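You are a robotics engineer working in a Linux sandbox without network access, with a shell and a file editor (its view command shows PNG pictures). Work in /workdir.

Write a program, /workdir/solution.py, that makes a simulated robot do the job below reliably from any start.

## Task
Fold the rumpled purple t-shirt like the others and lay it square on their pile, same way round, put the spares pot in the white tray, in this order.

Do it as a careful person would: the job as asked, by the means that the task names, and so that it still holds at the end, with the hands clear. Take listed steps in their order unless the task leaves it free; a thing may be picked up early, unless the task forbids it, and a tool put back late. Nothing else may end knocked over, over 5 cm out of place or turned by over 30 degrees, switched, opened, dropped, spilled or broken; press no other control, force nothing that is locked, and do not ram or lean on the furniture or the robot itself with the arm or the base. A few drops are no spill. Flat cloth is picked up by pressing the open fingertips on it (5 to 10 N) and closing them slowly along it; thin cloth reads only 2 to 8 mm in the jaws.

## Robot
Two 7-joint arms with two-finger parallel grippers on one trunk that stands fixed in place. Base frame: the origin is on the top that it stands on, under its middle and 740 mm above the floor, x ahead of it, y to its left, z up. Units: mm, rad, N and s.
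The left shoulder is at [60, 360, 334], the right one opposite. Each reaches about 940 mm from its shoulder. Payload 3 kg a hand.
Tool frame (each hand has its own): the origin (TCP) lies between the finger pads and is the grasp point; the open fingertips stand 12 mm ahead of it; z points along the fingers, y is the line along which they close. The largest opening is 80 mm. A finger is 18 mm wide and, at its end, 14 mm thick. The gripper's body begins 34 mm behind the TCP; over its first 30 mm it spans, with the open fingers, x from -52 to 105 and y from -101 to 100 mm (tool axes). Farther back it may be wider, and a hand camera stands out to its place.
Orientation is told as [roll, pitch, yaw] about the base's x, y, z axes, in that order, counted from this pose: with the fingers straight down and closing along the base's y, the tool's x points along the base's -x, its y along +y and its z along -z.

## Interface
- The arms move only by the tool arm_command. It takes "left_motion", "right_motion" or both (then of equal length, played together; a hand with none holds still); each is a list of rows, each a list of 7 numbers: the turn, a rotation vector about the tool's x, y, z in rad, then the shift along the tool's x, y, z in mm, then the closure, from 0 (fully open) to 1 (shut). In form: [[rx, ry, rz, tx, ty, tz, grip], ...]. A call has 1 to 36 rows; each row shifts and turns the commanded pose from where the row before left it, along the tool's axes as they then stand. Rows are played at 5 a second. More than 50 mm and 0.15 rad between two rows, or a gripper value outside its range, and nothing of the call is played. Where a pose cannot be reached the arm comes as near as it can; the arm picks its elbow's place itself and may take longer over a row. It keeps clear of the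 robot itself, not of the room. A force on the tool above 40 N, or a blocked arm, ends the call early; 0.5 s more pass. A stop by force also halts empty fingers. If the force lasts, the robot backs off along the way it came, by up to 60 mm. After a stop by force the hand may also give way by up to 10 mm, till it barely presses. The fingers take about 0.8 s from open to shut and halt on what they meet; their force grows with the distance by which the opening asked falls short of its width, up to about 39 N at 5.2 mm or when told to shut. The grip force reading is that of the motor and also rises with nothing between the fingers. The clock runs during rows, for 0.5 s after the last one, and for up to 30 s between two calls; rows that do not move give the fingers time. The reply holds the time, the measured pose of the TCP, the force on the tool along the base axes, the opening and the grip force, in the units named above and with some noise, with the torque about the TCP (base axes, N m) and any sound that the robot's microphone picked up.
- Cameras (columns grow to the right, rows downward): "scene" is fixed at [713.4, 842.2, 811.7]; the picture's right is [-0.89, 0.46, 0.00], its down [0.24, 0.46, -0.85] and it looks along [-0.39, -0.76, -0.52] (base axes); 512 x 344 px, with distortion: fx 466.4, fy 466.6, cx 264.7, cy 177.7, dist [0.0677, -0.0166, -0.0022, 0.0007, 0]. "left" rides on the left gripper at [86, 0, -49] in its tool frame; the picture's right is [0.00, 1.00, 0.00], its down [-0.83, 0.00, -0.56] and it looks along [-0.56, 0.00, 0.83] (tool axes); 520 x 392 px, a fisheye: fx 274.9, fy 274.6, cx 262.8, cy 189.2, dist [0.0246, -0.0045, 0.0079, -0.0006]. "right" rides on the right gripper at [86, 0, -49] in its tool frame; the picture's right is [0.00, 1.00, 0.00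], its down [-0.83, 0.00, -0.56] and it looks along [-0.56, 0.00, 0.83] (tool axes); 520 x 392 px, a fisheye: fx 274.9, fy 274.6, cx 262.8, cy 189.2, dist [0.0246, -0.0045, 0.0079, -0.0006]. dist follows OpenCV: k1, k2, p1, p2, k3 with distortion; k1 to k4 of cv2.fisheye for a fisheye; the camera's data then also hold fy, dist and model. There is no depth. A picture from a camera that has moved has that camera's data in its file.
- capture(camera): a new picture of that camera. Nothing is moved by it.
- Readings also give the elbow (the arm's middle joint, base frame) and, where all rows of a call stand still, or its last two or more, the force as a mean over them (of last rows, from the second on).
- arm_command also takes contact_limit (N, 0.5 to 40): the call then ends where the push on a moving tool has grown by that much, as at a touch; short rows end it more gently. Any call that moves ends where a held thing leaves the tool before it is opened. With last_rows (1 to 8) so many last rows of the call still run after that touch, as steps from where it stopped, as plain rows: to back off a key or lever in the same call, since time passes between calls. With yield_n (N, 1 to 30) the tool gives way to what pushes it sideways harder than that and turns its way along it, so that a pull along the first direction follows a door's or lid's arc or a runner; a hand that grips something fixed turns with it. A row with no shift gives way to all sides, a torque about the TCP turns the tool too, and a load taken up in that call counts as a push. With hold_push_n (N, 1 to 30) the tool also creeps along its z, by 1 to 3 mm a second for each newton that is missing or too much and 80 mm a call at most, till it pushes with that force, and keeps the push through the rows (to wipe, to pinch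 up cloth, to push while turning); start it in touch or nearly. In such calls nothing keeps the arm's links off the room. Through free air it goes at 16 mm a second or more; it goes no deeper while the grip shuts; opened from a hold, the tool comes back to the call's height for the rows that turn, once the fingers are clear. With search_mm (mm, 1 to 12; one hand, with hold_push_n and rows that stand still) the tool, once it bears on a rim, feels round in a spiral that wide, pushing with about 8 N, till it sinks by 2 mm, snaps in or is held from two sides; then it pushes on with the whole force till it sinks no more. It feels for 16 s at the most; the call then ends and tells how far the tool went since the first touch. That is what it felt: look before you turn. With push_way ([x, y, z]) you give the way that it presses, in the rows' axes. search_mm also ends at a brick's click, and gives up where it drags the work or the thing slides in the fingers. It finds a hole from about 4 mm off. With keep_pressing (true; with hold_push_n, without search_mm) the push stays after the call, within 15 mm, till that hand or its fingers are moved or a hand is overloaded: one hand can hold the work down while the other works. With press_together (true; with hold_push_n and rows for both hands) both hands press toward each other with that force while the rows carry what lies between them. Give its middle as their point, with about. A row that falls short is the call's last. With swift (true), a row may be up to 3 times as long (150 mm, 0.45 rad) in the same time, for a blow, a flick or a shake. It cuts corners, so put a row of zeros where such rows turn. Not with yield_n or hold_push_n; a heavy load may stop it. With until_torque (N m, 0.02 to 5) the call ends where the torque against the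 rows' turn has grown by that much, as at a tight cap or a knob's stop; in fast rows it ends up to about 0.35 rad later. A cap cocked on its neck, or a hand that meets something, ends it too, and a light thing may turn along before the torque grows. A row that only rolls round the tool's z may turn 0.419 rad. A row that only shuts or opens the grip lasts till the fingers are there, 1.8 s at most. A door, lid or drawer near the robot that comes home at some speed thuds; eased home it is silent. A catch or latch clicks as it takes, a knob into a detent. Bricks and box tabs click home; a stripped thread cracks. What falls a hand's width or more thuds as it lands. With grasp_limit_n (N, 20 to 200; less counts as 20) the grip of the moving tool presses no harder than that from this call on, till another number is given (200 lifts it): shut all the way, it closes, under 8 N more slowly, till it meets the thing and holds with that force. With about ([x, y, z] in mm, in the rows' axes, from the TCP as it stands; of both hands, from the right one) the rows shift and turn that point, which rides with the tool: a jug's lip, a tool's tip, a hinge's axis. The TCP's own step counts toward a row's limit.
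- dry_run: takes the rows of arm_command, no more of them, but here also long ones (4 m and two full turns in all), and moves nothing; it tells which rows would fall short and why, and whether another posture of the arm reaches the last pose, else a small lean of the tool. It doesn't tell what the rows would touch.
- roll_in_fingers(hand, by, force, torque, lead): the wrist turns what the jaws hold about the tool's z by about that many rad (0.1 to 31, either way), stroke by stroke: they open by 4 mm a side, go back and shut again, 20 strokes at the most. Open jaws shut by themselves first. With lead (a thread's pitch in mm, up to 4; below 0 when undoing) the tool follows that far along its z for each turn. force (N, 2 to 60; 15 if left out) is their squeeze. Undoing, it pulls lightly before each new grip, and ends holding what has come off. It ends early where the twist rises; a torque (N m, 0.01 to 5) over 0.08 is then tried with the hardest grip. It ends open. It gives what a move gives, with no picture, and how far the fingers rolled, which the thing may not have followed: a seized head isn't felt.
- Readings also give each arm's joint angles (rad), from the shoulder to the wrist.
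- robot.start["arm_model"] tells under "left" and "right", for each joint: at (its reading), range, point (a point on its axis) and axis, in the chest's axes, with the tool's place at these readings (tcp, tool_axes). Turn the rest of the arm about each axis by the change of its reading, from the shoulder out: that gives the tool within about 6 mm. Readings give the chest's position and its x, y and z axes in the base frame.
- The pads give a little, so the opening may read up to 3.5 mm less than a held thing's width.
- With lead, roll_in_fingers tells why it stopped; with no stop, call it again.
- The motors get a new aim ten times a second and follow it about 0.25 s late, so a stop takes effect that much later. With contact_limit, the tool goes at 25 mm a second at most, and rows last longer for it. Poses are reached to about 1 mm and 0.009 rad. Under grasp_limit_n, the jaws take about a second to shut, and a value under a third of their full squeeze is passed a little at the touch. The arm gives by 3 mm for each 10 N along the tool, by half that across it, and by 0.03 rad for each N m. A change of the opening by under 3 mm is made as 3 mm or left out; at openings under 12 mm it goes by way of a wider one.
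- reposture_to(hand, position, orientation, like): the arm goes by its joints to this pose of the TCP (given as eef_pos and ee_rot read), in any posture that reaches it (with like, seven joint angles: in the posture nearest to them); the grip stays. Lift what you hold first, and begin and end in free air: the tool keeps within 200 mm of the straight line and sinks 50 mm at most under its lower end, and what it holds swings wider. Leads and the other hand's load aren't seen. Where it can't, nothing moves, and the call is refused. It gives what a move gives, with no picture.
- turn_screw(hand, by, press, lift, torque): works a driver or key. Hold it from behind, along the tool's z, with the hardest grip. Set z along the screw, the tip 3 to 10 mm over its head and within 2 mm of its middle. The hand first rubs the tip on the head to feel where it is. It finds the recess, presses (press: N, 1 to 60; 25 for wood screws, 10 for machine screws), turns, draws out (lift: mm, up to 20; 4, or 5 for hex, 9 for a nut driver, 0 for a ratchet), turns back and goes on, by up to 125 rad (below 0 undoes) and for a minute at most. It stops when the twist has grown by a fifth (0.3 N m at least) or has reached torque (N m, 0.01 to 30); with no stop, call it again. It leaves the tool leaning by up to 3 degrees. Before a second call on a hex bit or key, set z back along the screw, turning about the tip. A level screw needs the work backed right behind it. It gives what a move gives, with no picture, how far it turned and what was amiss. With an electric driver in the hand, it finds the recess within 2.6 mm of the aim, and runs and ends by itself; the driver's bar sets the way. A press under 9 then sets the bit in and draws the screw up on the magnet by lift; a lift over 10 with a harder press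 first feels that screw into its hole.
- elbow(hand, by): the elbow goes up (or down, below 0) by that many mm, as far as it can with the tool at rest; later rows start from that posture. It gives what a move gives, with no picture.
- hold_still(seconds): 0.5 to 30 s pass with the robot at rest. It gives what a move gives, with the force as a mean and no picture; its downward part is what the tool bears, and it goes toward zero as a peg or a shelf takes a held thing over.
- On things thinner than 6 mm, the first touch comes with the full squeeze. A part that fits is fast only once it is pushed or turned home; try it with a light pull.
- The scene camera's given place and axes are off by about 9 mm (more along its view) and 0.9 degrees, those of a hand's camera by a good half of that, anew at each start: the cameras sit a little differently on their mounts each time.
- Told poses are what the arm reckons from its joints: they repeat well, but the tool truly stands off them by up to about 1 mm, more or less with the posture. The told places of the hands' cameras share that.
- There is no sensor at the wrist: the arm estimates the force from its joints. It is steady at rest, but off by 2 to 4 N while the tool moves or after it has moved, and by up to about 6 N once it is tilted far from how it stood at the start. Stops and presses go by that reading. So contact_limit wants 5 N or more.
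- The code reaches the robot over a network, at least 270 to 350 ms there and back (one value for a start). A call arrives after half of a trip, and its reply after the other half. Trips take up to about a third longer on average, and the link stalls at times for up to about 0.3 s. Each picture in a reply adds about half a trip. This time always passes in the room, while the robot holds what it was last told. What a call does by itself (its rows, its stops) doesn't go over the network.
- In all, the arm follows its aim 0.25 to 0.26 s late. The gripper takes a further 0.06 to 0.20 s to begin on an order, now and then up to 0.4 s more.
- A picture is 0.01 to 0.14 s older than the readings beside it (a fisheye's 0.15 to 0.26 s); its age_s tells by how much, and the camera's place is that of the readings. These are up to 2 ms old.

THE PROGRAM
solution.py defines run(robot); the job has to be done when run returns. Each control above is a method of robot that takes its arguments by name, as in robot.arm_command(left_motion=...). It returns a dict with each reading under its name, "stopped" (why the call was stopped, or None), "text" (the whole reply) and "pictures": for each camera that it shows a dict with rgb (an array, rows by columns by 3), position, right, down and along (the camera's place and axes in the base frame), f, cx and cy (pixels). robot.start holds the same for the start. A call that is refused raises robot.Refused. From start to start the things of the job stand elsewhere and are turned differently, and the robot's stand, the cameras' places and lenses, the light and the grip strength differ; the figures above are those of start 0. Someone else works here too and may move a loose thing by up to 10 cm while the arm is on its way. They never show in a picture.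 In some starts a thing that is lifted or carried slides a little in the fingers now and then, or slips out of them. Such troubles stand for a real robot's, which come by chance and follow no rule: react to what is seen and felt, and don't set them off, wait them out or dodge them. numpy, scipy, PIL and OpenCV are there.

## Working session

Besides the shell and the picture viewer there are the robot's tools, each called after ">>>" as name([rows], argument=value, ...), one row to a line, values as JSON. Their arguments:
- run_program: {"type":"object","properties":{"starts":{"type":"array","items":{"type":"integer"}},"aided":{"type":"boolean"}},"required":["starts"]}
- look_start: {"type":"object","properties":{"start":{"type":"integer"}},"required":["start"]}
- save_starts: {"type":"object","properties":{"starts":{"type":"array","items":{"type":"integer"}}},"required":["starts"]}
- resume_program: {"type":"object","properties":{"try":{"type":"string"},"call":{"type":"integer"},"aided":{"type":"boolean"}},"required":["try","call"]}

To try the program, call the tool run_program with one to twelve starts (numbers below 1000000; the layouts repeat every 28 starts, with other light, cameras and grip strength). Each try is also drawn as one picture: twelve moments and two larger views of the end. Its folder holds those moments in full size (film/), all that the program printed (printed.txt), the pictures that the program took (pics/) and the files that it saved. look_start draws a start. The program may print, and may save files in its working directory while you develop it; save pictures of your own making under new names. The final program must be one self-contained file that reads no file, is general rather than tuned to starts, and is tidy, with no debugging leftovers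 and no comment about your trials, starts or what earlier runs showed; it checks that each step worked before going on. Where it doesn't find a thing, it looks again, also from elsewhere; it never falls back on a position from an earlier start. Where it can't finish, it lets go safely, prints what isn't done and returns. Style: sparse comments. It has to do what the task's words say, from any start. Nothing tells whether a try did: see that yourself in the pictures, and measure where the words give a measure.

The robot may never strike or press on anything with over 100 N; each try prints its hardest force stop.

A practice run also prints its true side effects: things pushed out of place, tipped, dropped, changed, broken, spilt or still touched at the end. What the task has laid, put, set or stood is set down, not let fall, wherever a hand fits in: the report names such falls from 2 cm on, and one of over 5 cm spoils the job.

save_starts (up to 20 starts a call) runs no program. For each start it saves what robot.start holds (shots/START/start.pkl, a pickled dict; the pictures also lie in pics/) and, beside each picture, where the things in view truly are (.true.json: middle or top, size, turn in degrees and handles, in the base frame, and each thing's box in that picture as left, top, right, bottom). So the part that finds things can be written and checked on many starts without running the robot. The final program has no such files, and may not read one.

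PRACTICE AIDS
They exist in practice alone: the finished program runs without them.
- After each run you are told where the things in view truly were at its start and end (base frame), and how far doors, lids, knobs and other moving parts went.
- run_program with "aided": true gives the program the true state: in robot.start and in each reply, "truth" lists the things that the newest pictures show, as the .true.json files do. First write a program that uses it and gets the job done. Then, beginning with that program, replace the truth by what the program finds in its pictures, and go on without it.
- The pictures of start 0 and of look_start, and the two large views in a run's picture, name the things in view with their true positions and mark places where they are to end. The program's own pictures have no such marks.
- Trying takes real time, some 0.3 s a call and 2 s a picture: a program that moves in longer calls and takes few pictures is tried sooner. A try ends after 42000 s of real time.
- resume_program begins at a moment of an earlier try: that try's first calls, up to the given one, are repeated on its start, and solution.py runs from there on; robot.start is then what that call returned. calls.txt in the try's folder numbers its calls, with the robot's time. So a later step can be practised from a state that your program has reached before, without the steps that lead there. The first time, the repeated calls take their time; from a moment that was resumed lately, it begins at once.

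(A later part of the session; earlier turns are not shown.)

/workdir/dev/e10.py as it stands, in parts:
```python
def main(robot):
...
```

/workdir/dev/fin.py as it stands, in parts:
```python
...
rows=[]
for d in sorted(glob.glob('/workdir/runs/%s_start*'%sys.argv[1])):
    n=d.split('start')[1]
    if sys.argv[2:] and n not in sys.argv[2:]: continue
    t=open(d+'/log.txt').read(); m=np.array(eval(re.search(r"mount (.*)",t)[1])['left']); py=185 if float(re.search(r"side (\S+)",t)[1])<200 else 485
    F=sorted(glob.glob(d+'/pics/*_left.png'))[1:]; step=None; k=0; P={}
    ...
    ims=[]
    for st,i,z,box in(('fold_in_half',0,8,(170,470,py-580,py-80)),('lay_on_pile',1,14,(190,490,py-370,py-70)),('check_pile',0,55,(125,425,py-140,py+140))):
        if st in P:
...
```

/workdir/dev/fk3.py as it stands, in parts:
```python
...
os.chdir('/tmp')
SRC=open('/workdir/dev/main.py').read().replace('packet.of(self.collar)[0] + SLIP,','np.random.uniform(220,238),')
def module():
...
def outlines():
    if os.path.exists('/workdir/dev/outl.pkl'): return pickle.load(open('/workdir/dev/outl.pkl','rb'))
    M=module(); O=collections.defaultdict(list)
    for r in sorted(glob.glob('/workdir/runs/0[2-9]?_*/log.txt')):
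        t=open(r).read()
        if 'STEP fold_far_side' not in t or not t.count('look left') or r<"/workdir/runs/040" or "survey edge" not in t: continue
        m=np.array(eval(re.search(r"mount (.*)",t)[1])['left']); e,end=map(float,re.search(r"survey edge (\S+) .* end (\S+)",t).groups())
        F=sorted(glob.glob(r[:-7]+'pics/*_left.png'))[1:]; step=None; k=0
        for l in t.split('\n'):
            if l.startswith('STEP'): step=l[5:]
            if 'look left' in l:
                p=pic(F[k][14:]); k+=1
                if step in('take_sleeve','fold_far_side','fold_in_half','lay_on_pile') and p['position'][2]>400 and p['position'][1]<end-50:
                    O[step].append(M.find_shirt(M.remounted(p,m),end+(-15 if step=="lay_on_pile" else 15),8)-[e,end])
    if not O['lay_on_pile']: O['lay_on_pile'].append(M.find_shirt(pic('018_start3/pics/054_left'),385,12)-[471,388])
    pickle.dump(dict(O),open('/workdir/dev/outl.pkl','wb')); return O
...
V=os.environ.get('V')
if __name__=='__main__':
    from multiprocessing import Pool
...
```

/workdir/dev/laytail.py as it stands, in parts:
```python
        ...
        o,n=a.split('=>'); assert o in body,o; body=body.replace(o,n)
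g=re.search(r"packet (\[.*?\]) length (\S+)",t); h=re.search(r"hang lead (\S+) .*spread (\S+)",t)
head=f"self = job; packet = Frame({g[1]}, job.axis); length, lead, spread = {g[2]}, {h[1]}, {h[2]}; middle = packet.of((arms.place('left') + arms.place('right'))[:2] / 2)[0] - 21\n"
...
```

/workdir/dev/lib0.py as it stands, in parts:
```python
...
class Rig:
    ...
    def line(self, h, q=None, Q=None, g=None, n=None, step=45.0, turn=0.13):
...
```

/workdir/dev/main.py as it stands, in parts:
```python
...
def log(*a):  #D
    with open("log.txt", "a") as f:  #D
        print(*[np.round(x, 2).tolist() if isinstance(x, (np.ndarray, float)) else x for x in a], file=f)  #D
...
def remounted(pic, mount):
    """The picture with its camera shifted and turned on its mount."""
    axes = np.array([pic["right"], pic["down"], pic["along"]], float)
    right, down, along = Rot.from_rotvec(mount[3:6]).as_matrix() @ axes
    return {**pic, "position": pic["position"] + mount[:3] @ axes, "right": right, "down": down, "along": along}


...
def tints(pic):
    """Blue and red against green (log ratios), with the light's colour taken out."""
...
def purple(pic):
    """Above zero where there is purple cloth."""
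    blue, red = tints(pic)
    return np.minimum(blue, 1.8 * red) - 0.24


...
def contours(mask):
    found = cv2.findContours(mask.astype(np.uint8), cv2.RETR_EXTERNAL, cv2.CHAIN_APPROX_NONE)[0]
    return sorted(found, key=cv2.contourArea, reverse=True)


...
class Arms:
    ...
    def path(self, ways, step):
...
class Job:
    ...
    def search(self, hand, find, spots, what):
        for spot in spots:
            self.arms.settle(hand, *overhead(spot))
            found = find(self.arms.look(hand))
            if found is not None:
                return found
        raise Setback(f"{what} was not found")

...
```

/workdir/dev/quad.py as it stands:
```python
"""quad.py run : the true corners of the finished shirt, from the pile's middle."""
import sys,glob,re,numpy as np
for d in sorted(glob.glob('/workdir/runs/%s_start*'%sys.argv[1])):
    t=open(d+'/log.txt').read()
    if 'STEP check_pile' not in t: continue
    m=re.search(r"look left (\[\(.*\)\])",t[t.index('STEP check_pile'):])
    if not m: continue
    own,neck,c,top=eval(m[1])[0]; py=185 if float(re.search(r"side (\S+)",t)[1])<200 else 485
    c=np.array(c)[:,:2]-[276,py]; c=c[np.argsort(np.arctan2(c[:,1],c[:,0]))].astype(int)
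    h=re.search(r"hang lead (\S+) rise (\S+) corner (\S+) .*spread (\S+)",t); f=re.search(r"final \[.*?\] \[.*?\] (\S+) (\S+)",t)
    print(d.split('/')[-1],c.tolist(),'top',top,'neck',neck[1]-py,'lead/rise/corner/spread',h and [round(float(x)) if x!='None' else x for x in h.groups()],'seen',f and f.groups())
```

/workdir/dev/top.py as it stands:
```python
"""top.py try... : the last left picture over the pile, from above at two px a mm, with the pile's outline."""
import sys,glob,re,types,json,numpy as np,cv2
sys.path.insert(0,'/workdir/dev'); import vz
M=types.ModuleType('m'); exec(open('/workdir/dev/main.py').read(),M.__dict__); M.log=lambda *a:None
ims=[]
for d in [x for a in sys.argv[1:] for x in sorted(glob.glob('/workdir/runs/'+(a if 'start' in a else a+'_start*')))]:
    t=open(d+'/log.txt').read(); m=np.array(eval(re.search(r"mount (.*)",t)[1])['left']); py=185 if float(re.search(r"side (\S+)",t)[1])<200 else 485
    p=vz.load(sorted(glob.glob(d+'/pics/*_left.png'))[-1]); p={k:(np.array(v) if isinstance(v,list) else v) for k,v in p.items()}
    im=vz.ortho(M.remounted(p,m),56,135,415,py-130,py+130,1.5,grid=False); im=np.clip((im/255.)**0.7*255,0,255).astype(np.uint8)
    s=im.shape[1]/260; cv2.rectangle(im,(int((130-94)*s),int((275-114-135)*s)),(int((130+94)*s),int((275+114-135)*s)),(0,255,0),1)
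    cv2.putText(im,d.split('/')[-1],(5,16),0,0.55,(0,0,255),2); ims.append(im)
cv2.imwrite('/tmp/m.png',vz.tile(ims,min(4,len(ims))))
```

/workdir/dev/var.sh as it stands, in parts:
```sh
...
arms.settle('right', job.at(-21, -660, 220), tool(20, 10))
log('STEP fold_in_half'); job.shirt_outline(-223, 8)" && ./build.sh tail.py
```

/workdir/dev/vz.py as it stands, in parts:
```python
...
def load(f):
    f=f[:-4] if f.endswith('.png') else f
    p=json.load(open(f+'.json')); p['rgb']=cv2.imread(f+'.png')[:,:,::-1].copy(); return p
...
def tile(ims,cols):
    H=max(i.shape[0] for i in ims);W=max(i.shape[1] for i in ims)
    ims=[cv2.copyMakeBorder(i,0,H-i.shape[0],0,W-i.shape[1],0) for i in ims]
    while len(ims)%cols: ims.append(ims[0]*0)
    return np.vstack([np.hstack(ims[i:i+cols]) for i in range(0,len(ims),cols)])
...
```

>>> run_program(starts=[63,67,70,62,68,71,72,73], aided=true)

```text
start 63: the program ran to its end; ended at 256 s after 115 calls; force stops 0; side effects: none; picture: runs/056_start63/film.png
truly, at the start (base frame, mm): purple t-shirt middle [321.0, -172.0, 22.0], its own corners (two of the hem, then the upper outer ends) [[367.0, -140.0, 3.0], [318.0, -179.0, 2.0], [277.0, -118.0, 1.0], [386.0, -277.0, 2.0]], the middle of its top edge [283.0, -215.0, 2.0], 22% lying open; spares pot middle [137.0, -615.0, 17.0], turned -33.0 degrees; order tray top [338.0, -449.0, 4.0], turned -4.0 degrees; white tray middle [338.0, -449.0, 11.0], turned -4.0 degrees
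truly, at the end (base frame, mm): purple t-shirt middle [273.0, 186.0, 54.0], its own corners (two of the hem, then the upper outer ends) [[183.0, 142.0, 45.0], [195.0, 230.0, 52.0], [227.0, 131.0, 67.0], [222.0, 247.0, 58.0]], the middle of its top edge [158.0, 193.0, 35.0], 26% lying open; spares pot middle [339.0, -446.0, 21.0], turned -34.0 degrees; order tray top [338.0, -449.0, 4.0], turned -4.0 degrees; white tray middle [338.0, -449.0, 11.0], turned -4.0 degrees; folded purple t-shirt middle [277.0, 185.0, 31.0], turned 91.0 degrees; folded purple t-shirt middle [266.0, 181.0, 10.0], turned 88.0 degrees

start 67: the program ran to its end; ended at 259 s after 113 calls; force stops 0; side effects: none; picture: runs/056_start67/film.png
truly, at the start (base frame, mm): purple t-shirt middle [235.0, 48.0, 22.0], its own corners (two of the hem, then the upper outer ends) [[290.0, 53.0, 3.0], [229.0, 44.0, 2.0], [225.0, 118.0, 1.0], [237.0, -75.0, 1.0]], the middle of its top edge [180.0, 31.0, 2.0], 22% lying open; spares pot middle [147.0, -187.0, 17.0], turned 108.0 degrees; order tray top [281.0, -291.0, 4.0], turned 59.0 degrees; white tray middle [281.0, -291.0, 11.0], turned 59.0 degrees
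truly, at the end (base frame, mm): purple t-shirt middle [276.0, 481.0, 53.0], its own corners (two of the hem, then the upper outer ends) [[202.0, 374.0, 5.0], [190.0, 524.0, 47.0], [232.0, 432.0, 62.0], [213.0, 510.0, 48.0]], the middle of its top edge [160.0, 496.0, 43.0], 29% lying open; spares pot middle [273.0, -294.0, 21.0], turned 69.0 degrees; order tray top [281.0, -291.0, 4.0], turned 59.0 degrees; white tray middle [281.0, -291.0, 11.0], turned 59.0 degrees; folded purple t-shirt middle [275.0, 485.0, 31.0], turned 91.0 degrees; folded purple t-shirt middle [265.0, 481.0, 10.0], turned 89.0 degrees

start 70: the program ran to its end; ended at 275 s after 117 calls; force stops 0; side effects: none; picture: runs/056_start70/film.png
truly, at the start (base frame, mm): purple t-shirt middle [300.0, -230.0, 22.0], its own corners (two of the hem, then the upper outer ends) [[355.0, -222.0, 3.0], [295.0, -234.0, 2.0], [286.0, -161.0, 1.0], [310.0, -352.0, 2.0]], the middle of its top edge [246.0, -251.0, 2.0], 22% lying open; spares pot middle [153.0, -620.0, 17.0], turned 41.0 degrees; order tray top [336.0, -552.0, 4.0], turned 117.0 degrees; white tray middle [336.0, -552.0, 11.0], turned 117.0 degrees
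truly, at the end (base frame, mm): purple t-shirt middle [277.0, 185.0, 54.0], its own corners (two of the hem, then the upper outer ends) [[189.0, 106.0, 52.0], [186.0, 223.0, 43.0], [236.0, 137.0, 62.0], [212.0, 231.0, 51.0]], the middle of its top edge [168.0, 195.0, 43.0], 28% lying open; spares pot middle [333.0, -552.0, 21.0], turned 41.0 degrees; order tray top [336.0, -552.0, 4.0], turned 117.0 degrees; white tray middle [336.0, -552.0, 11.0], turned 117.0 degrees; folded purple t-shirt middle [275.0, 185.0, 31.0], turned 91.0 degrees; folded purple t-shirt middle [265.0, 181.0, 10.0], turned 89.0 degrees
Not done: folding the shirt on to the pile, because it does not lie square on the pile.

start 62: the program ran to its end; ended at 271 s after 117 calls; force stops 0; side effects: none; picture: runs/056_start62/film.png
truly, at the start (base frame, mm): purple t-shirt middle [197.0, 118.0, 22.0], its own corners (two of the hem, then the upper outer ends) [[252.0, 131.0, 3.0], [192.0, 114.0, 2.0], [178.0, 186.0, 1.0], [217.0, -3.0, 1.0]], the middle of its top edge [145.0, 93.0, 2.0], 22% lying open; spares pot middle [201.0, -173.0, 17.0], turned 126.0 degrees; order tray top [340.0, -311.0, 4.0], turned -65.0 degrees; white tray middle [340.0, -311.0, 11.0], turned -65.0 degrees
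truly, at the end (base frame, mm): purple t-shirt middle [279.0, 485.0, 54.0], its own corners (two of the hem, then the upper outer ends) [[198.0, 379.0, 48.0], [201.0, 561.0, 62.0], [241.0, 434.0, 57.0], [229.0, 510.0, 49.0]], the middle of its top edge [165.0, 503.0, 43.0], 29% lying open; spares pot middle [342.0, -312.0, 21.0], turned 125.0 degrees; order tray top [340.0, -311.0, 4.0], turned -65.0 degrees; white tray middle [340.0, -311.0, 11.0], turned -65.0 degrees; folded purple t-shirt middle [275.0, 485.0, 31.0], turned 91.0 degrees; folded purple t-shirt middle [265.0, 481.0, 10.0], turned 89.0 degrees
Not done: folding the shirt on to the pile, because it does not lie square on the pile.

start 68: the program ran to its end; ended at 281 s after 115 calls; force stops 0; side effects: none; picture: runs/056_start68/film.png
truly, at the start (base frame, mm): purple t-shirt middle [284.0, 91.0, 22.0], its own corners (two of the hem, then the upper outer ends) [[339.0, 96.0, 3.0], [278.0, 87.0, 2.0], [273.0, 161.0, 1.0], [287.0, -32.0, 2.0]], the middle of its top edge [229.0, 73.0, 2.0], 22% lying open; spares pot middle [48.0, -167.0, 17.0], turned -101.0 degrees; order tray top [300.0, -258.0, 4.0], turned 111.0 degrees; white tray middle [300.0, -258.0, 11.0], turned 111.0 degrees
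truly, at the end (base frame, mm): purple t-shirt middle [274.0, 484.0, 55.0], its own corners (two of the hem, then the upper outer ends) [[195.0, 433.0, 53.0], [189.0, 537.0, 43.0], [239.0, 433.0, 77.0], [206.0, 524.0, 48.0]], the middle of its top edge [159.0, 486.0, 40.0], 26% lying open; spares pot middle [302.0, -264.0, 21.0], turned -171.0 degrees; order tray top [300.0, -258.0, 4.0], turned 111.0 degrees; white tray middle [300.0, -258.0, 11.0], turned 111.0 degrees; folded purple t-shirt middle [275.0, 485.0, 31.0], turned 91.0 degrees; folded purple t-shirt middle [265.0, 481.0, 10.0], turned 89.0 degrees

start 71: the program ran to its end; ended at 270 s after 115 calls; force stops 0; side effects: none; picture: runs/056_start71/film.png
truly, at the start (base frame, mm): purple t-shirt middle [242.0, 20.0, 22.0], its own corners (two of the hem, then the upper outer ends) [[295.0, 36.0, 3.0], [237.0, 15.0, 2.0], [218.0, 86.0, 1.0], [269.0, -100.0, 2.0]], the middle of its top edge [191.0, -8.0, 2.0], 22% lying open; spares pot middle [168.0, -202.0, 17.0], turned 45.0 degrees; order tray top [316.0, -244.0, 4.0], turned -169.0 degrees; white tray middle [316.0, -244.0, 11.0], turned -169.0 degrees
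truly, at the end (base frame, mm): purple t-shirt middle [278.0, 481.0, 57.0], its own corners (two of the hem, then the upper outer ends) [[204.0, 427.0, 47.0], [211.0, 519.0, 51.0], [230.0, 428.0, 75.0], [233.0, 526.0, 66.0]], the middle of its top edge [159.0, 486.0, 41.0], 27% lying open; spares pot middle [318.0, -248.0, 21.0], turned 5.0 degrees; order tray top [316.0, -244.0, 4.0], turned -169.0 degrees; white tray middle [316.0, -244.0, 11.0], turned -169.0 degrees; folded purple t-shirt middle [276.0, 485.0, 31.0], turned 91.0 degrees; folded purple t-shirt middle [266.0, 480.0, 10.0], turned 89.0 degrees

start 72: the program ran to its end; ended at 272 s after 113 calls; force stops 0; side effects: none; picture: runs/056_start72/film.png
truly, at the start (base frame, mm): purple t-shirt middle [277.0, 143.0, 22.0], its own corners (two of the hem, then the upper outer ends) [[330.0, 159.0, 3.0], [272.0, 138.0, 2.0], [253.0, 209.0, 1.0], [304.0, 23.0, 2.0]], the middle of its top edge [226.0, 115.0, 2.0], 22% lying open; spares pot middle [86.0, -82.0, 17.0], turned -57.0 degrees; order tray top [394.0, -273.0, 4.0], turned 95.0 degrees; white tray middle [394.0, -273.0, 11.0], turned 95.0 degrees
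truly, at the end (base frame, mm): purple t-shirt middle [284.0, 486.0, 56.0], its own corners (two of the hem, then the upper outer ends) [[208.0, 399.0, 44.0], [198.0, 564.0, 48.0], [253.0, 445.0, 69.0], [239.0, 552.0, 63.0]], the middle of its top edge [172.0, 484.0, 44.0], 27% lying open; spares pot middle [395.0, -279.0, 21.0], turned -67.0 degrees; order tray top [394.0, -273.0, 4.0], turned 95.0 degrees; white tray middle [394.0, -273.0, 11.0], turned 95.0 degrees; folded purple t-shirt middle [277.0, 485.0, 31.0], turned 92.0 degrees; folded purple t-shirt middle [267.0, 480.0, 10.0], turned 89.0 degrees

start 73: the program ran to its end; ended at 281 s after 119 calls; force stops 0; side effects: none; picture: runs/056_start73/film.png
truly, at the start (base frame, mm): purple t-shirt middle [236.0, 117.0, 22.0], its own corners (two of the hem, then the upper outer ends) [[291.0, 129.0, 3.0], [231.0, 113.0, 2.0], [218.0, 185.0, 1.0], [255.0, -4.0, 2.0]], the middle of its top edge [184.0, 93.0, 2.0], 22% lying open; spares pot middle [139.0, -145.0, 17.0], turned 121.0 degrees; order tray top [302.0, -216.0, 4.0], turned 92.0 degrees; white tray middle [302.0, -216.0, 11.0], turned 92.0 degrees
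truly, at the end (base frame, mm): purple t-shirt middle [275.0, 488.0, 54.0], its own corners (two of the hem, then the upper outer ends) [[191.0, 427.0, 52.0], [212.0, 535.0, 57.0], [224.0, 445.0, 60.0], [241.0, 549.0, 62.0]], the middle of its top edge [156.0, 493.0, 37.0], 28% lying open; spares pot middle [305.0, -221.0, 21.0], turned 111.0 degrees; order tray top [302.0, -216.0, 4.0], turned 92.0 degrees; white tray middle [302.0, -216.0, 11.0], turned 92.0 degrees; folded purple t-shirt middle [275.0, 485.0, 31.0], turned 91.0 degrees; folded purple t-shirt middle [265.0, 481.0, 10.0], turned 89.0 degrees
```

```bash
cd /workdir; python3 dev/quad.py 056; for s in 63 67 70 62 68 71 72 73; do grep -B1 "^tip" runs/056_start$s/log.txt | python3 -c "
import sys,re
a,b=sys.stdin.read().split('\n')[:2]
t=eval(a.split('left ')[1]); print($s, t[0][0][3:] if t else None, b[:64])"; done; grep -h -E "^cuff" runs/056*/log.txt; grep -E "EMPTY|MISSED|TEXT (out|stopped in row [0-9]* \(....?. hand\): the force on the tool passed)" runs/056*/log.txt | cut -c1-200; python3 dev/top.py 056
```

```text
056_start62 [[-76, -117], [96, -86], [98, 91], [-104, 95]] top 83.0 neck 18.0 lead/rise/corner/spread [6, 0, 97, 66] seen ('226.0', '218.0')
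056_start63 [[-116, -84], [98, -79], [98, 82], [-107, 86]] top 76.0 neck 8.0 lead/rise/corner/spread [3, 0, 87, 60] seen ('224.19', '184.82')
056_start67 [[-102, -98], [96, -75], [98, 78], [-103, 89]] top 82.0 neck 11.0 lead/rise/corner/spread [10, 2, 82, 59] seen ('224.68', '208.97')
056_start68 [[-108, -96], [92, -74], [97, 78], [-99, 90]] top 82.0 neck 1.0 lead/rise/corner/spread [2, 10, 50, 57] seen ('226.73', '196.15')
056_start70 [[-99, -98], [99, -75], [98, 87], [-95, 98]] top 79.0 neck 10.0 lead/rise/corner/spread [14, 0, 96, 62] seen ('228.98', '214.0')
056_start71 [[-106, -96], [99, -75], [102, 80], [-96, 82]] top 83.0 neck 1.0 lead/rise/corner/spread [2, 8, 70, 59] seen ('225.0', '192.0')
056_start72 [[-108, -79], [101, -74], [106, 82], [-82, 94]] top 82.0 neck -1.0 lead/rise/corner/spread [8, 0, 89, 59] seen ('220.5', '201.93')
056_start73 [[-119, -80], [93, -83], [97, 84], [-109, 86]] top 76.0 neck 8.0 lead/rise/corner/spread [7, -2, 100, 61] seen ('228.71', '197.02')
63 [[478.0, -52.0, -133.0]] tip [479.0, -39.84, -126.09] [443.12, -52.1, -137.95] 16.82 [[47
67 [[484.0, 252.0, -131.0]] tip [484.0, 261.08, -118.58] [482.15, 251.47, -130.81] 0.4 [[484
70 [[479.0, -47.0, -132.0]] tip [479.0, -26.96, -130.9] [477.81, -42.11, -128.06] 1.55 [[479
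62 [[478.0, 274.0, -124.0]] tip [477.0, 289.09, -122.26] [469.6, 266.55, -132.91] 2.43 [[477
68 [[478.0, 254.0, -141.0]] tip [482.0, 267.07, -134.04] [475.34, 253.59, -143.74] 3.01 [[48
71 [[480.0, 250.0, -132.0]] tip [480.0, 259.31, -123.72] [479.3, 247.56, -133.82] 1.05 [[480
72 [[477.0, 262.0, -156.0]] tip [481.0, 274.31, -148.72] [472.57, 256.19, -162.0] 0.94 [[481
73 [[476.0, 240.0, -144.0]] tip [480.0, 252.43, -138.79] [473.88, 242.81, -140.99] 0.87 [[48
cuff [224.49, -10.47] [-0.08, 1.0] [223.68, -12.47] [228.0, -11.0]
cuff [395.19, -280.06] [-0.45, 0.89] [350.02, -174.04] [399.0, -278.0]
cuff [244.41, -81.83] [0.08, 1.0] [242.8, -83.79] [246.0, -83.0]
cuff [293.56, -40.87] [0.07, 1.0] [295.01, -42.1] [295.0, -40.0]
cuff [319.05, -362.16] [0.01, 1.0] [320.38, -360.86] [321.0, -359.0]
cuff [277.51, -107.18] [-0.13, 0.99] [277.96, -108.72] [282.0, -107.0]
cuff [313.83, 17.86] [-0.15, 0.99] [311.99, 14.62] [316.0, 16.0]
cuff [261.77, -10.46] [-0.06, 1.0] [263.31, -10.72] [267.0, -9.0]
runs/056_start68/log.txt:   EMPTY ['right']
```

View /tmp/m.png

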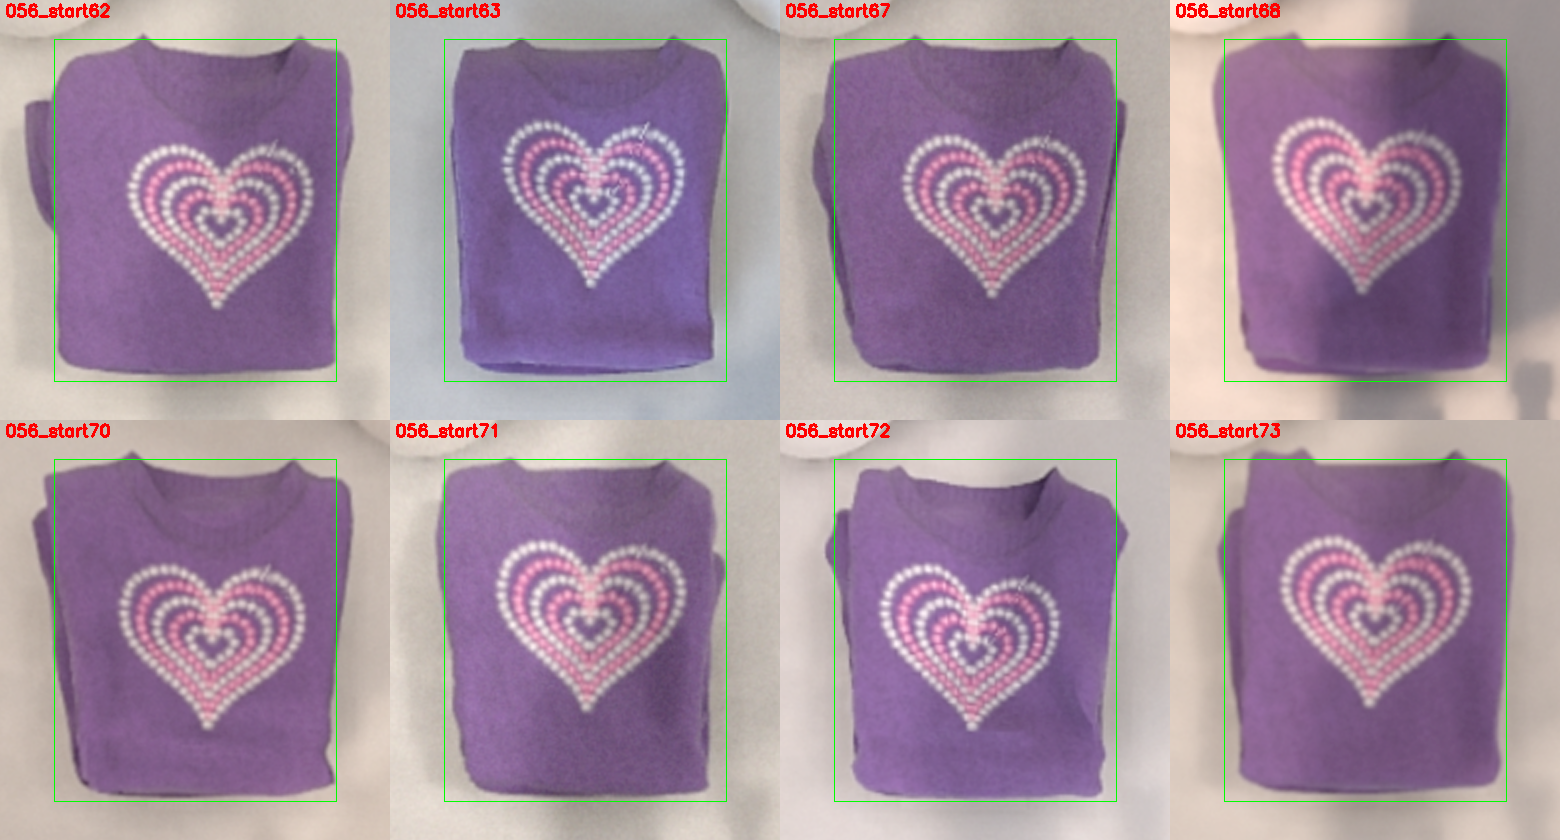

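```bash
cd /workdir; python3 dev/fin.py 056; cat > dev/hemc.py <<'EOF'
"""hemc.py run : true hem corners and sleeve tips across the shirt, from its middle, at each stage."""
import sys,glob,re,numpy as np
for d in sorted(glob.glob('/workdir/runs/%s_start*'%sys.argv[1])):
    t=open(d+'/log.txt').read()
    if 'STEP check_pile' not in t or 'STEP fold_in_half' not in t: continue
    def truth(step,k=0): return np.array(eval(re.findall(r"look left (\[\(.*\)\])",t[t.index('STEP '+step):])[k])[0][0])
    s=re.search(r"strip (\[.*?\]) (\S+) hem (\S+) \S+ top (\S+) sides (.*)",t); o=np.array(eval(s[1])); a=np.radians(float(s[2])); U=np.array([np.cos(a),np.sin(a)]); V=np.array([U[1],-U[0]])
    p=np.array(eval(re.search(r"packet (\[.*?\])",t)[1])); py=185 if float(re.search(r"side (\S+)",t)[1])<200 else 485
    A=truth('fold_in_half')[:,:2]-o; B=truth('lay_on_pile',1)[:,:2]-p; C=truth('check_pile')
    f=lambda x:np.round(x).astype(int).tolist()
    print(d[-2:],'strip',f(A@V),'hem w',eval(s[5])[0],'| packet',f(B@V),'u',f(B@U)[:2],'| final',f(py-C[:,1]),'z',f(C[:2,2]))
EOF
python3 dev/hemc.py 055;python3 dev/hemc.py 056
```

```text
58 strip [46, -57, 51, -68] hem w (-83, 82) | packet [13, -52, 48, -74] u [206, 202] | final [59, -77, 52, -49] z [47, 45]
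59 strip [35, -43, 58, -66] hem w (-84, 89) | packet [37, -37, 59, -73] u [200, 200] | final [47, -58, 54, -47] z [43, 49]
60 strip [25, -42, 62, -56] hem w (-77, 80) | packet [13, -41, 55, -68] u [193, 186] | final [56, -52, 50, -30] z [46, 51]
61 strip [38, -45, 61, -75] hem w (-87, 86) | packet [22, -56, 58, -85] u [196, 182] | final [36, -52, 51, -50] z [44, 58]
62 strip [68, -53, 59, -69] hem w (-85, 85) | packet [58, -43, 60, -71] u [198, 207] | final [94, -63, 50, -44] z [46, 49]
68 strip [32, -41, 57, -61] hem w (-86, 86) | packet [29, -47, 52, -71] u [201, 206] | final [59, -71, 45, -52] z [45, 44]
69 strip [45, -37, 57, -78] hem w (-79, 85) | packet [25, -37, 57, -83] u [210, 218] | final [49, -51, 54, -61] z [49, 43]
70 strip [35, -32, 66, -71] hem w (-91, 88) | packet [17, -48, 47, -92] u [199, 213] | final [78, -25, 49, -50] z [48, 49]
77 strip [36, -42, 64, -63] hem w (-81, 87) | packet [38, -38, 68, -66] u [202, 201] | final [67, -60, 53, -47] z [44, 43]
78 strip [29, -32, 61, -67] hem w (-81, 82) | packet [20, -36, 56, -75] u [214, 214] | final [74, -32, 54, -48] z [44, 43]
62 strip [47, -52, 61, -53] hem w (-89, 88) | packet [51, -50, 63, -53] u [207, 193] | final [106, -76, 51, -25] z [48, 62]
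63 strip [33, -25, 66, -66] hem w (-85, 84) | packet [14, -36, 57, -79] u [202, 209] | final [43, -45, 54, -62] z [45, 52]
67 strip [48, -24, 58, -61] hem w (-84, 88) | packet [58, -10, 60, -64] u [207, 210] | final [111, -39, 53, -25] z [5, 47]
68 strip [56, -29, 64, -77] hem w (-83, 79) | packet [52, -34, 63, -82] u [188, 214] | final [52, -52, 52, -39] z [53, 43]
70 strip [47, -33, 68, -71] hem w (-89, 87) | packet [40, -32, 64, -84] u [203, 225] | final [79, -38, 48, -46] z [52, 43]
71 strip [32, -31, 61, -68] hem w (-81, 88) | packet [40, -30, 60, -73] u [197, 200] | final [58, -34, 57, -41] z [47, 51]
72 strip [55, -56, 36, -81] hem w (-90, 92) | packet [57, -63, 34, -84] u [200, 213] | final [86, -79, 40, -67] z [44, 48]
73 strip [39, -34, 57, -76] hem w (-75, 85) | packet [32, -52, 49, -84] u [204, 190] | final [58, -50, 40, -64] z [52, 57]
```

View /tmp/m.png

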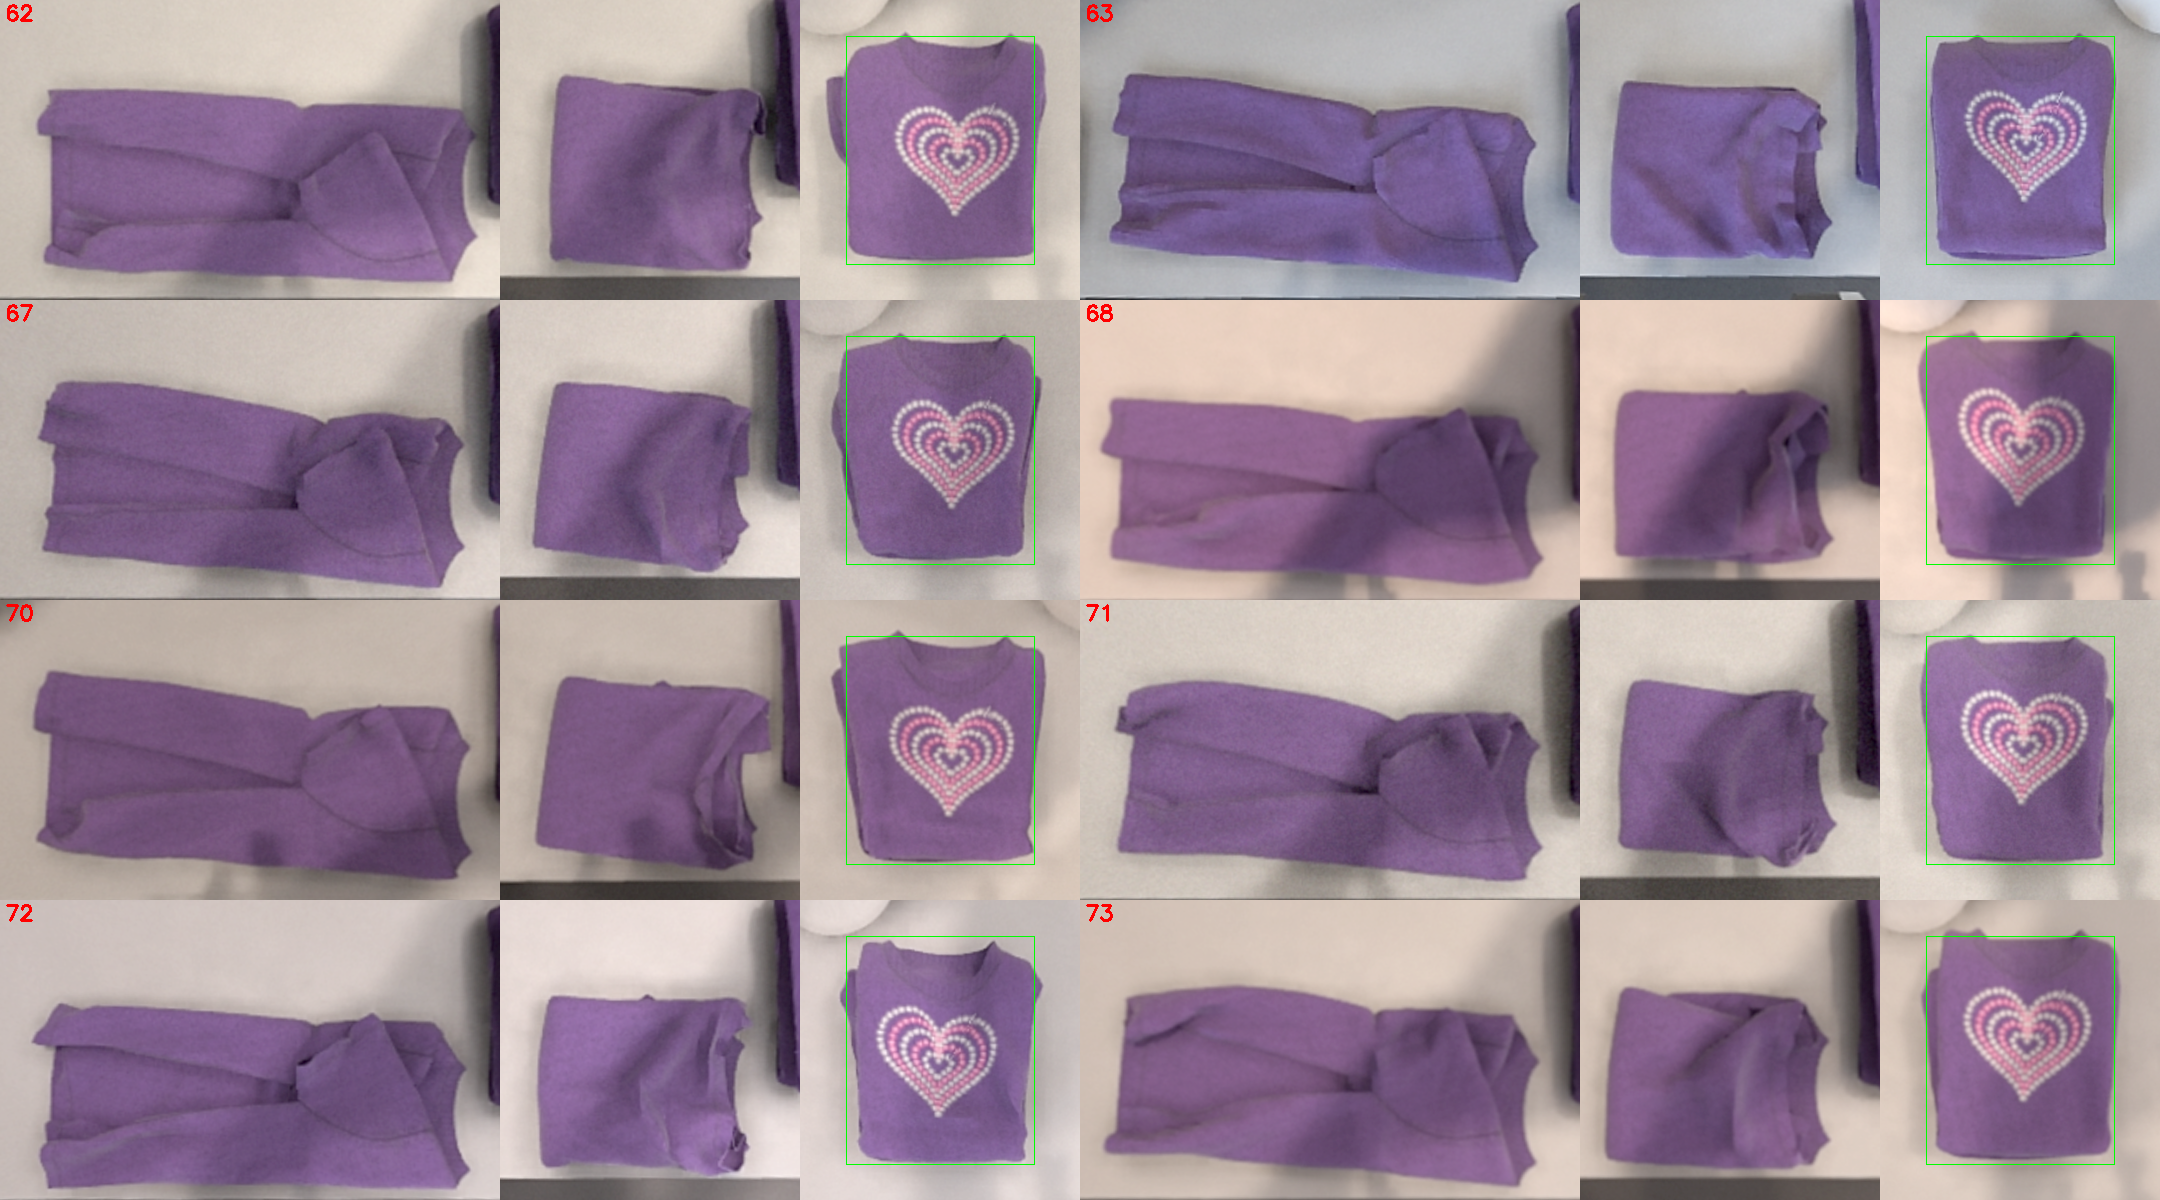

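```bash
cd /workdir; for d in runs/055_start* runs/056_start*; do grep -q "STEP check_pile" $d/log.txt || continue; python3 - $d <<'EOF'
import sys,re,numpy as np
d=sys.argv[1]; t=open(d+'/log.txt').read()
def truth(step,k=0): return eval(re.findall(r"look left (\[\(.*\)\])",t[t.index('STEP '+step):])[k])[0]
py=185 if float(re.search(r"side (\S+)",t)[1])<200 else 485
s=re.search(r"strip (\[.*?\]) (\S+) hem (\S+) \S+ top (\S+) sides (.*)",t); o=np.array(eval(s[1])); a=np.radians(float(s[2])); U=np.array([np.cos(a),np.sin(a)]); V=np.array([U[1],-U[0]])
sh=re.search(r"shirt neck (\[.*?\]) hem (\[.*?\]) diag (\S+) axis (\S+) near v (.*)",t); ff=re.search(r"far fold (\S+) (\S+) release (\S+) (\S+)",t)
T0=truth('fold_far_side'); T1=truth('fold_in_half'); C=truth('check_pile')
n=np.array(eval(sh[1])); b=np.radians(float(sh[4])); V0=np.array([np.sin(b),-np.cos(b)])
print(d[5:8],d[-2:],'near',sh[5],'folds',round(float(ff[1])),round(float(ff[2])),'| true neck v',round((np.array(T0[1][:2])-n)@V0),'hemv',np.round((np.array(T0[0])[:2,:2]-n)@V0).astype(int).tolist(),'->',np.round((np.array(T1[0])[:2,:2]-n)@V0).astype(int).tolist(),'w',[y-x for x,y in eval(s[5])],'| end',int(py-C[0][0][1]),'neck',int(C[1][1]-py))
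EOF
done
```

```text
055 58 near [-93, -99, -95, -88, -80, -86, -88] folds 68 79 | true neck v 1 hemv [140, -67] -> [40, -63] w [165, 178, 176, 169, 163, 168, 170] | end 59 neck -3
055 59 near [-86, -91, -89, -84, -76, -87, -93] folds 74 76 | true neck v -2 hemv [137, -44] -> [36, -42] w [173, 174, 171, 166, 159, 170, 176] | end 47 neck -4
055 60 near [-86, -93, -89, -80, -68, -79, -77] folds 73 87 | true neck v 1 hemv [147, -59] -> [17, -50] w [157, 166, 167, 162, 159, 168, 164] | end 56 neck 5
055 61 near [-87, -90, -86, -79, -74, -88, -92] folds 76 75 | true neck v 0 hemv [140, -45] -> [42, -41] w [173, 174, 167, 161, 156, 167, 173] | end 36 neck -1
055 62 near [-81, -84, -80, -75, -76, -78, -77] folds 81 88 | true neck v 1 hemv [152, -52] -> [86, -34] w [170, 178, 175, 169, 164, 168, 165] | end 94 neck 11
055 68 near [-83, -85, -84, -82, -77, -83, -83] folds 81 83 | true neck v 1 hemv [143, -37] -> [44, -28] w [172, 178, 175, 171, 165, 171, 172] | end 59 neck 19
055 69 near [-89, -94, -91, -86, -82, -87, -90] folds 72 77 | true neck v -4 hemv [141, -50] -> [62, -18] w [164, 174, 172, 167, 164, 166, 167] | end 49 neck 10
055 70 near [-104, -98, -89, -82, -79, -86, -86] folds 63 79 | true neck v -1 hemv [142, -47] -> [30, -38] w [179, 179, 174, 168, 164, 168, 170] | end 78 neck 18
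055 77 near [-80, -88, -86, -83, -79, -81, -83] folds 79 83 | true neck v 0 hemv [141, -43] -> [42, -35] w [168, 174, 172, 168, 163, 164, 165] | end 67 neck 13
055 78 near [-79, -82, -82, -80, -75, -84, -87] folds 84 79 | true neck v 1 hemv [144, -27] -> [40, -20] w [163, 170, 168, 164, 160, 169, 173] | end 74 neck 7
056 62 near [-92, -92, -88, -84, -77, -80, -79] folds 74 86 | true neck v -2 hemv [148, -55] -> [56, -44] w [177, 182, 178, 177, 171, 174, 173] | end 106 neck 18
056 63 near [-89, -99, -91, -83, -75, -84, -82] folds 68 82 | true neck v 1 hemv [142, -40] -> [31, -27] w [169, 175, 167, 162, 157, 164, 163] | end 43 neck 8
056 67 near [-70, -76, -73, -70, -62, -75, -76] folds 91 91 | true neck v 0 hemv [144, -8] -> [64, -8] w [172, 174, 172, 164, 156, 168, 168] | end 111 neck 11
056 68 near [-104, -99, -96, -86, -83, -89, -92] folds 62 75 | true neck v -1 hemv [144, -55] -> [66, -18] w [162, 166, 166, 157, 156, 170, 167] | end 52 neck 1
056 70 near [-91, -97, -91, -85, -78, -89, -93] folds 70 74 | true neck v -3 hemv [143, -42] -> [47, -32] w [176, 178, 171, 166, 155, 167, 171] | end 79 neck 10
056 71 near [-75, -83, -82, -77, -68, -79, -82] folds 83 85 | true neck v 1 hemv [144, -22] -> [45, -17] w [169, 173, 167, 164, 151, 162, 166] | end 58 neck 1
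056 72 near [-96, -99, -97, -94, -88, -95, -94] folds 66 70 | true neck v 0 hemv [139, -64] -> [62, -48] w [182, 178, 173, 169, 163, 172, 164] | end 86 neck -1
056 73 near [-87, -97, -99, -94, -88, -94, -95] folds 73 72 | true neck v 0 hemv [139, -44] -> [40, -33] w [160, 166, 174, 170, 161, 170, 169] | end 58 neck 8
```

```bash
cd /workdir; cat > dev/lk.py <<'EOF'
"""lk.py run_start step k [hand] : the k-th picture of a step with its purple mask."""
import sys,glob,re,types,numpy as np,cv2
sys.path.insert(0,'/workdir/dev'); import vz
M=types.ModuleType('m'); exec(open('/workdir/dev/main.py').read(),M.__dict__); M.log=lambda *a:None
def pics(run,hand='left'):
    d='/workdir/runs/'+run; t=open(d+'/log.txt').read(); m=np.array(eval(re.search(r"mount (.*)",t)[1])[hand])
    F=[f for f in sorted(glob.glob(d+'/pics/*_%s.png'%hand)) if '/000_' not in f]; step=None; k=0; P={}
    for l in t.split('\n'):
        if l.startswith('STEP'): step=l[5:].split()[0]
        if 'look '+hand in l: P.setdefault(step,[]).append(F[k]); k+=1
    def get(step,k):
        p=vz.load(P[step][k]); return M.remounted({k:(np.array(v) if isinstance(v,list) else v) for k,v in p.items()},m)
    return get
def marked(p,name=''):
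    im=p['rgb'][:,:,::-1].copy(); cv2.drawContours(im,M.contours(M.purple(p)>0)[:5],-1,(0,255,0),1); cv2.putText(im,name,(5,16),0,0.55,(0,0,255),2); return im
if __name__=='__main__':
    ims=[]
    for a in sys.argv[1:]:
        run,step,k,*h=a.split(':'); ims.append(marked(pics(run,*h)(step,int(k)),a))
    cv2.imwrite('/tmp/m.png',vz.tile(ims,min(3,len(ims))))
EOF
python3 dev/lk.py 056_start63:hang:1 056_start63:fold_far_side:1 056_start63:fold_far_side:3 056_start68:lay_on_pile:2 056_start71:lay_on_pile:2 056_start67:lay_on_pile:2
```

```text
(no output)
```

View /tmp/m.png

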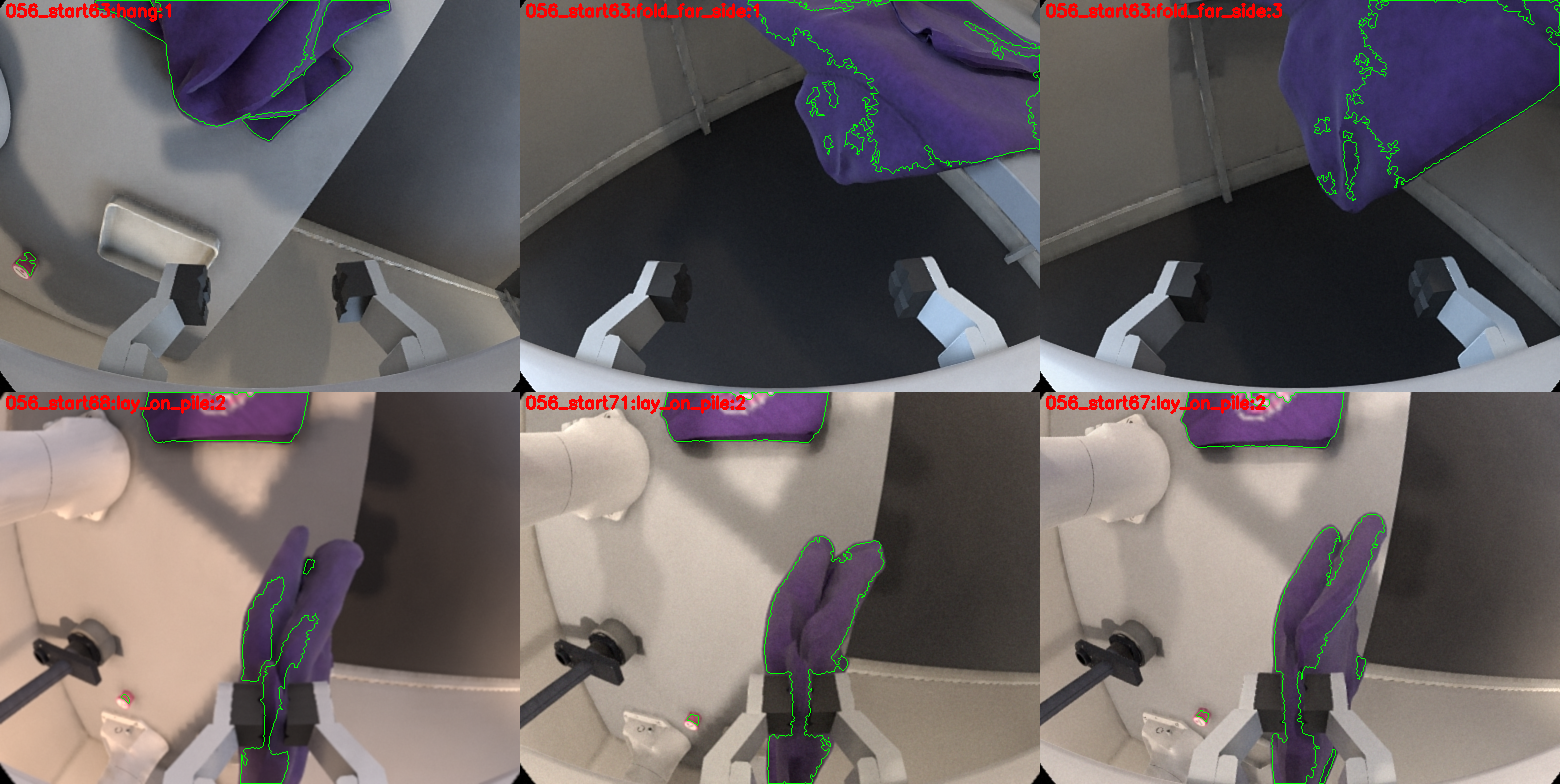

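```bash
cd /workdir/dev; cat > /tmp/h.py <<'EOF'
import sys; sys.path.insert(0,'/workdir/dev')
from lk import *
ims=[]
for s in (62,63,67,68,70,71,72,73):
    g=pics('056_start%d'%s); row=[]
    for st,k in (('hang',1),('fold_far_side',0),('fold_far_side',1),('fold_far_side',3),('lay_on_pile',2),('check_pile',0)):
        b,r=M.tints(g(st,k)); H=np.histogram2d(-r.ravel(),b.ravel(),bins=(130,170),range=((-0.8,0.5),(-0.5,1.2)))[0]
        im=cv2.applyColorMap(np.clip(np.log1p(H)*40,0,255).astype(np.uint8),cv2.COLORMAP_INFERNO)
        P=lambda b,r:(int((b+0.5)*100),int((0.8-r)*100))
        cv2.line(im,P(.24,.8),P(.24,.133),(0,255,0),1); cv2.line(im,P(.24,.133),P(1.2,.133),(0,255,0),1); cv2.line(im,P(-.2,.6),P(.8,-.4),(255,255,0),1)
        cv2.putText(im,'%d %s%d'%(s,st[:6],k),(2,125),0,0.4,(255,255,255),1); row.append(im)
    ims+=row
cv2.imwrite('/tmp/m.png',vz.tile(ims,6))
EOF
python3 /tmp/h.py
```

```text
(no output)
```

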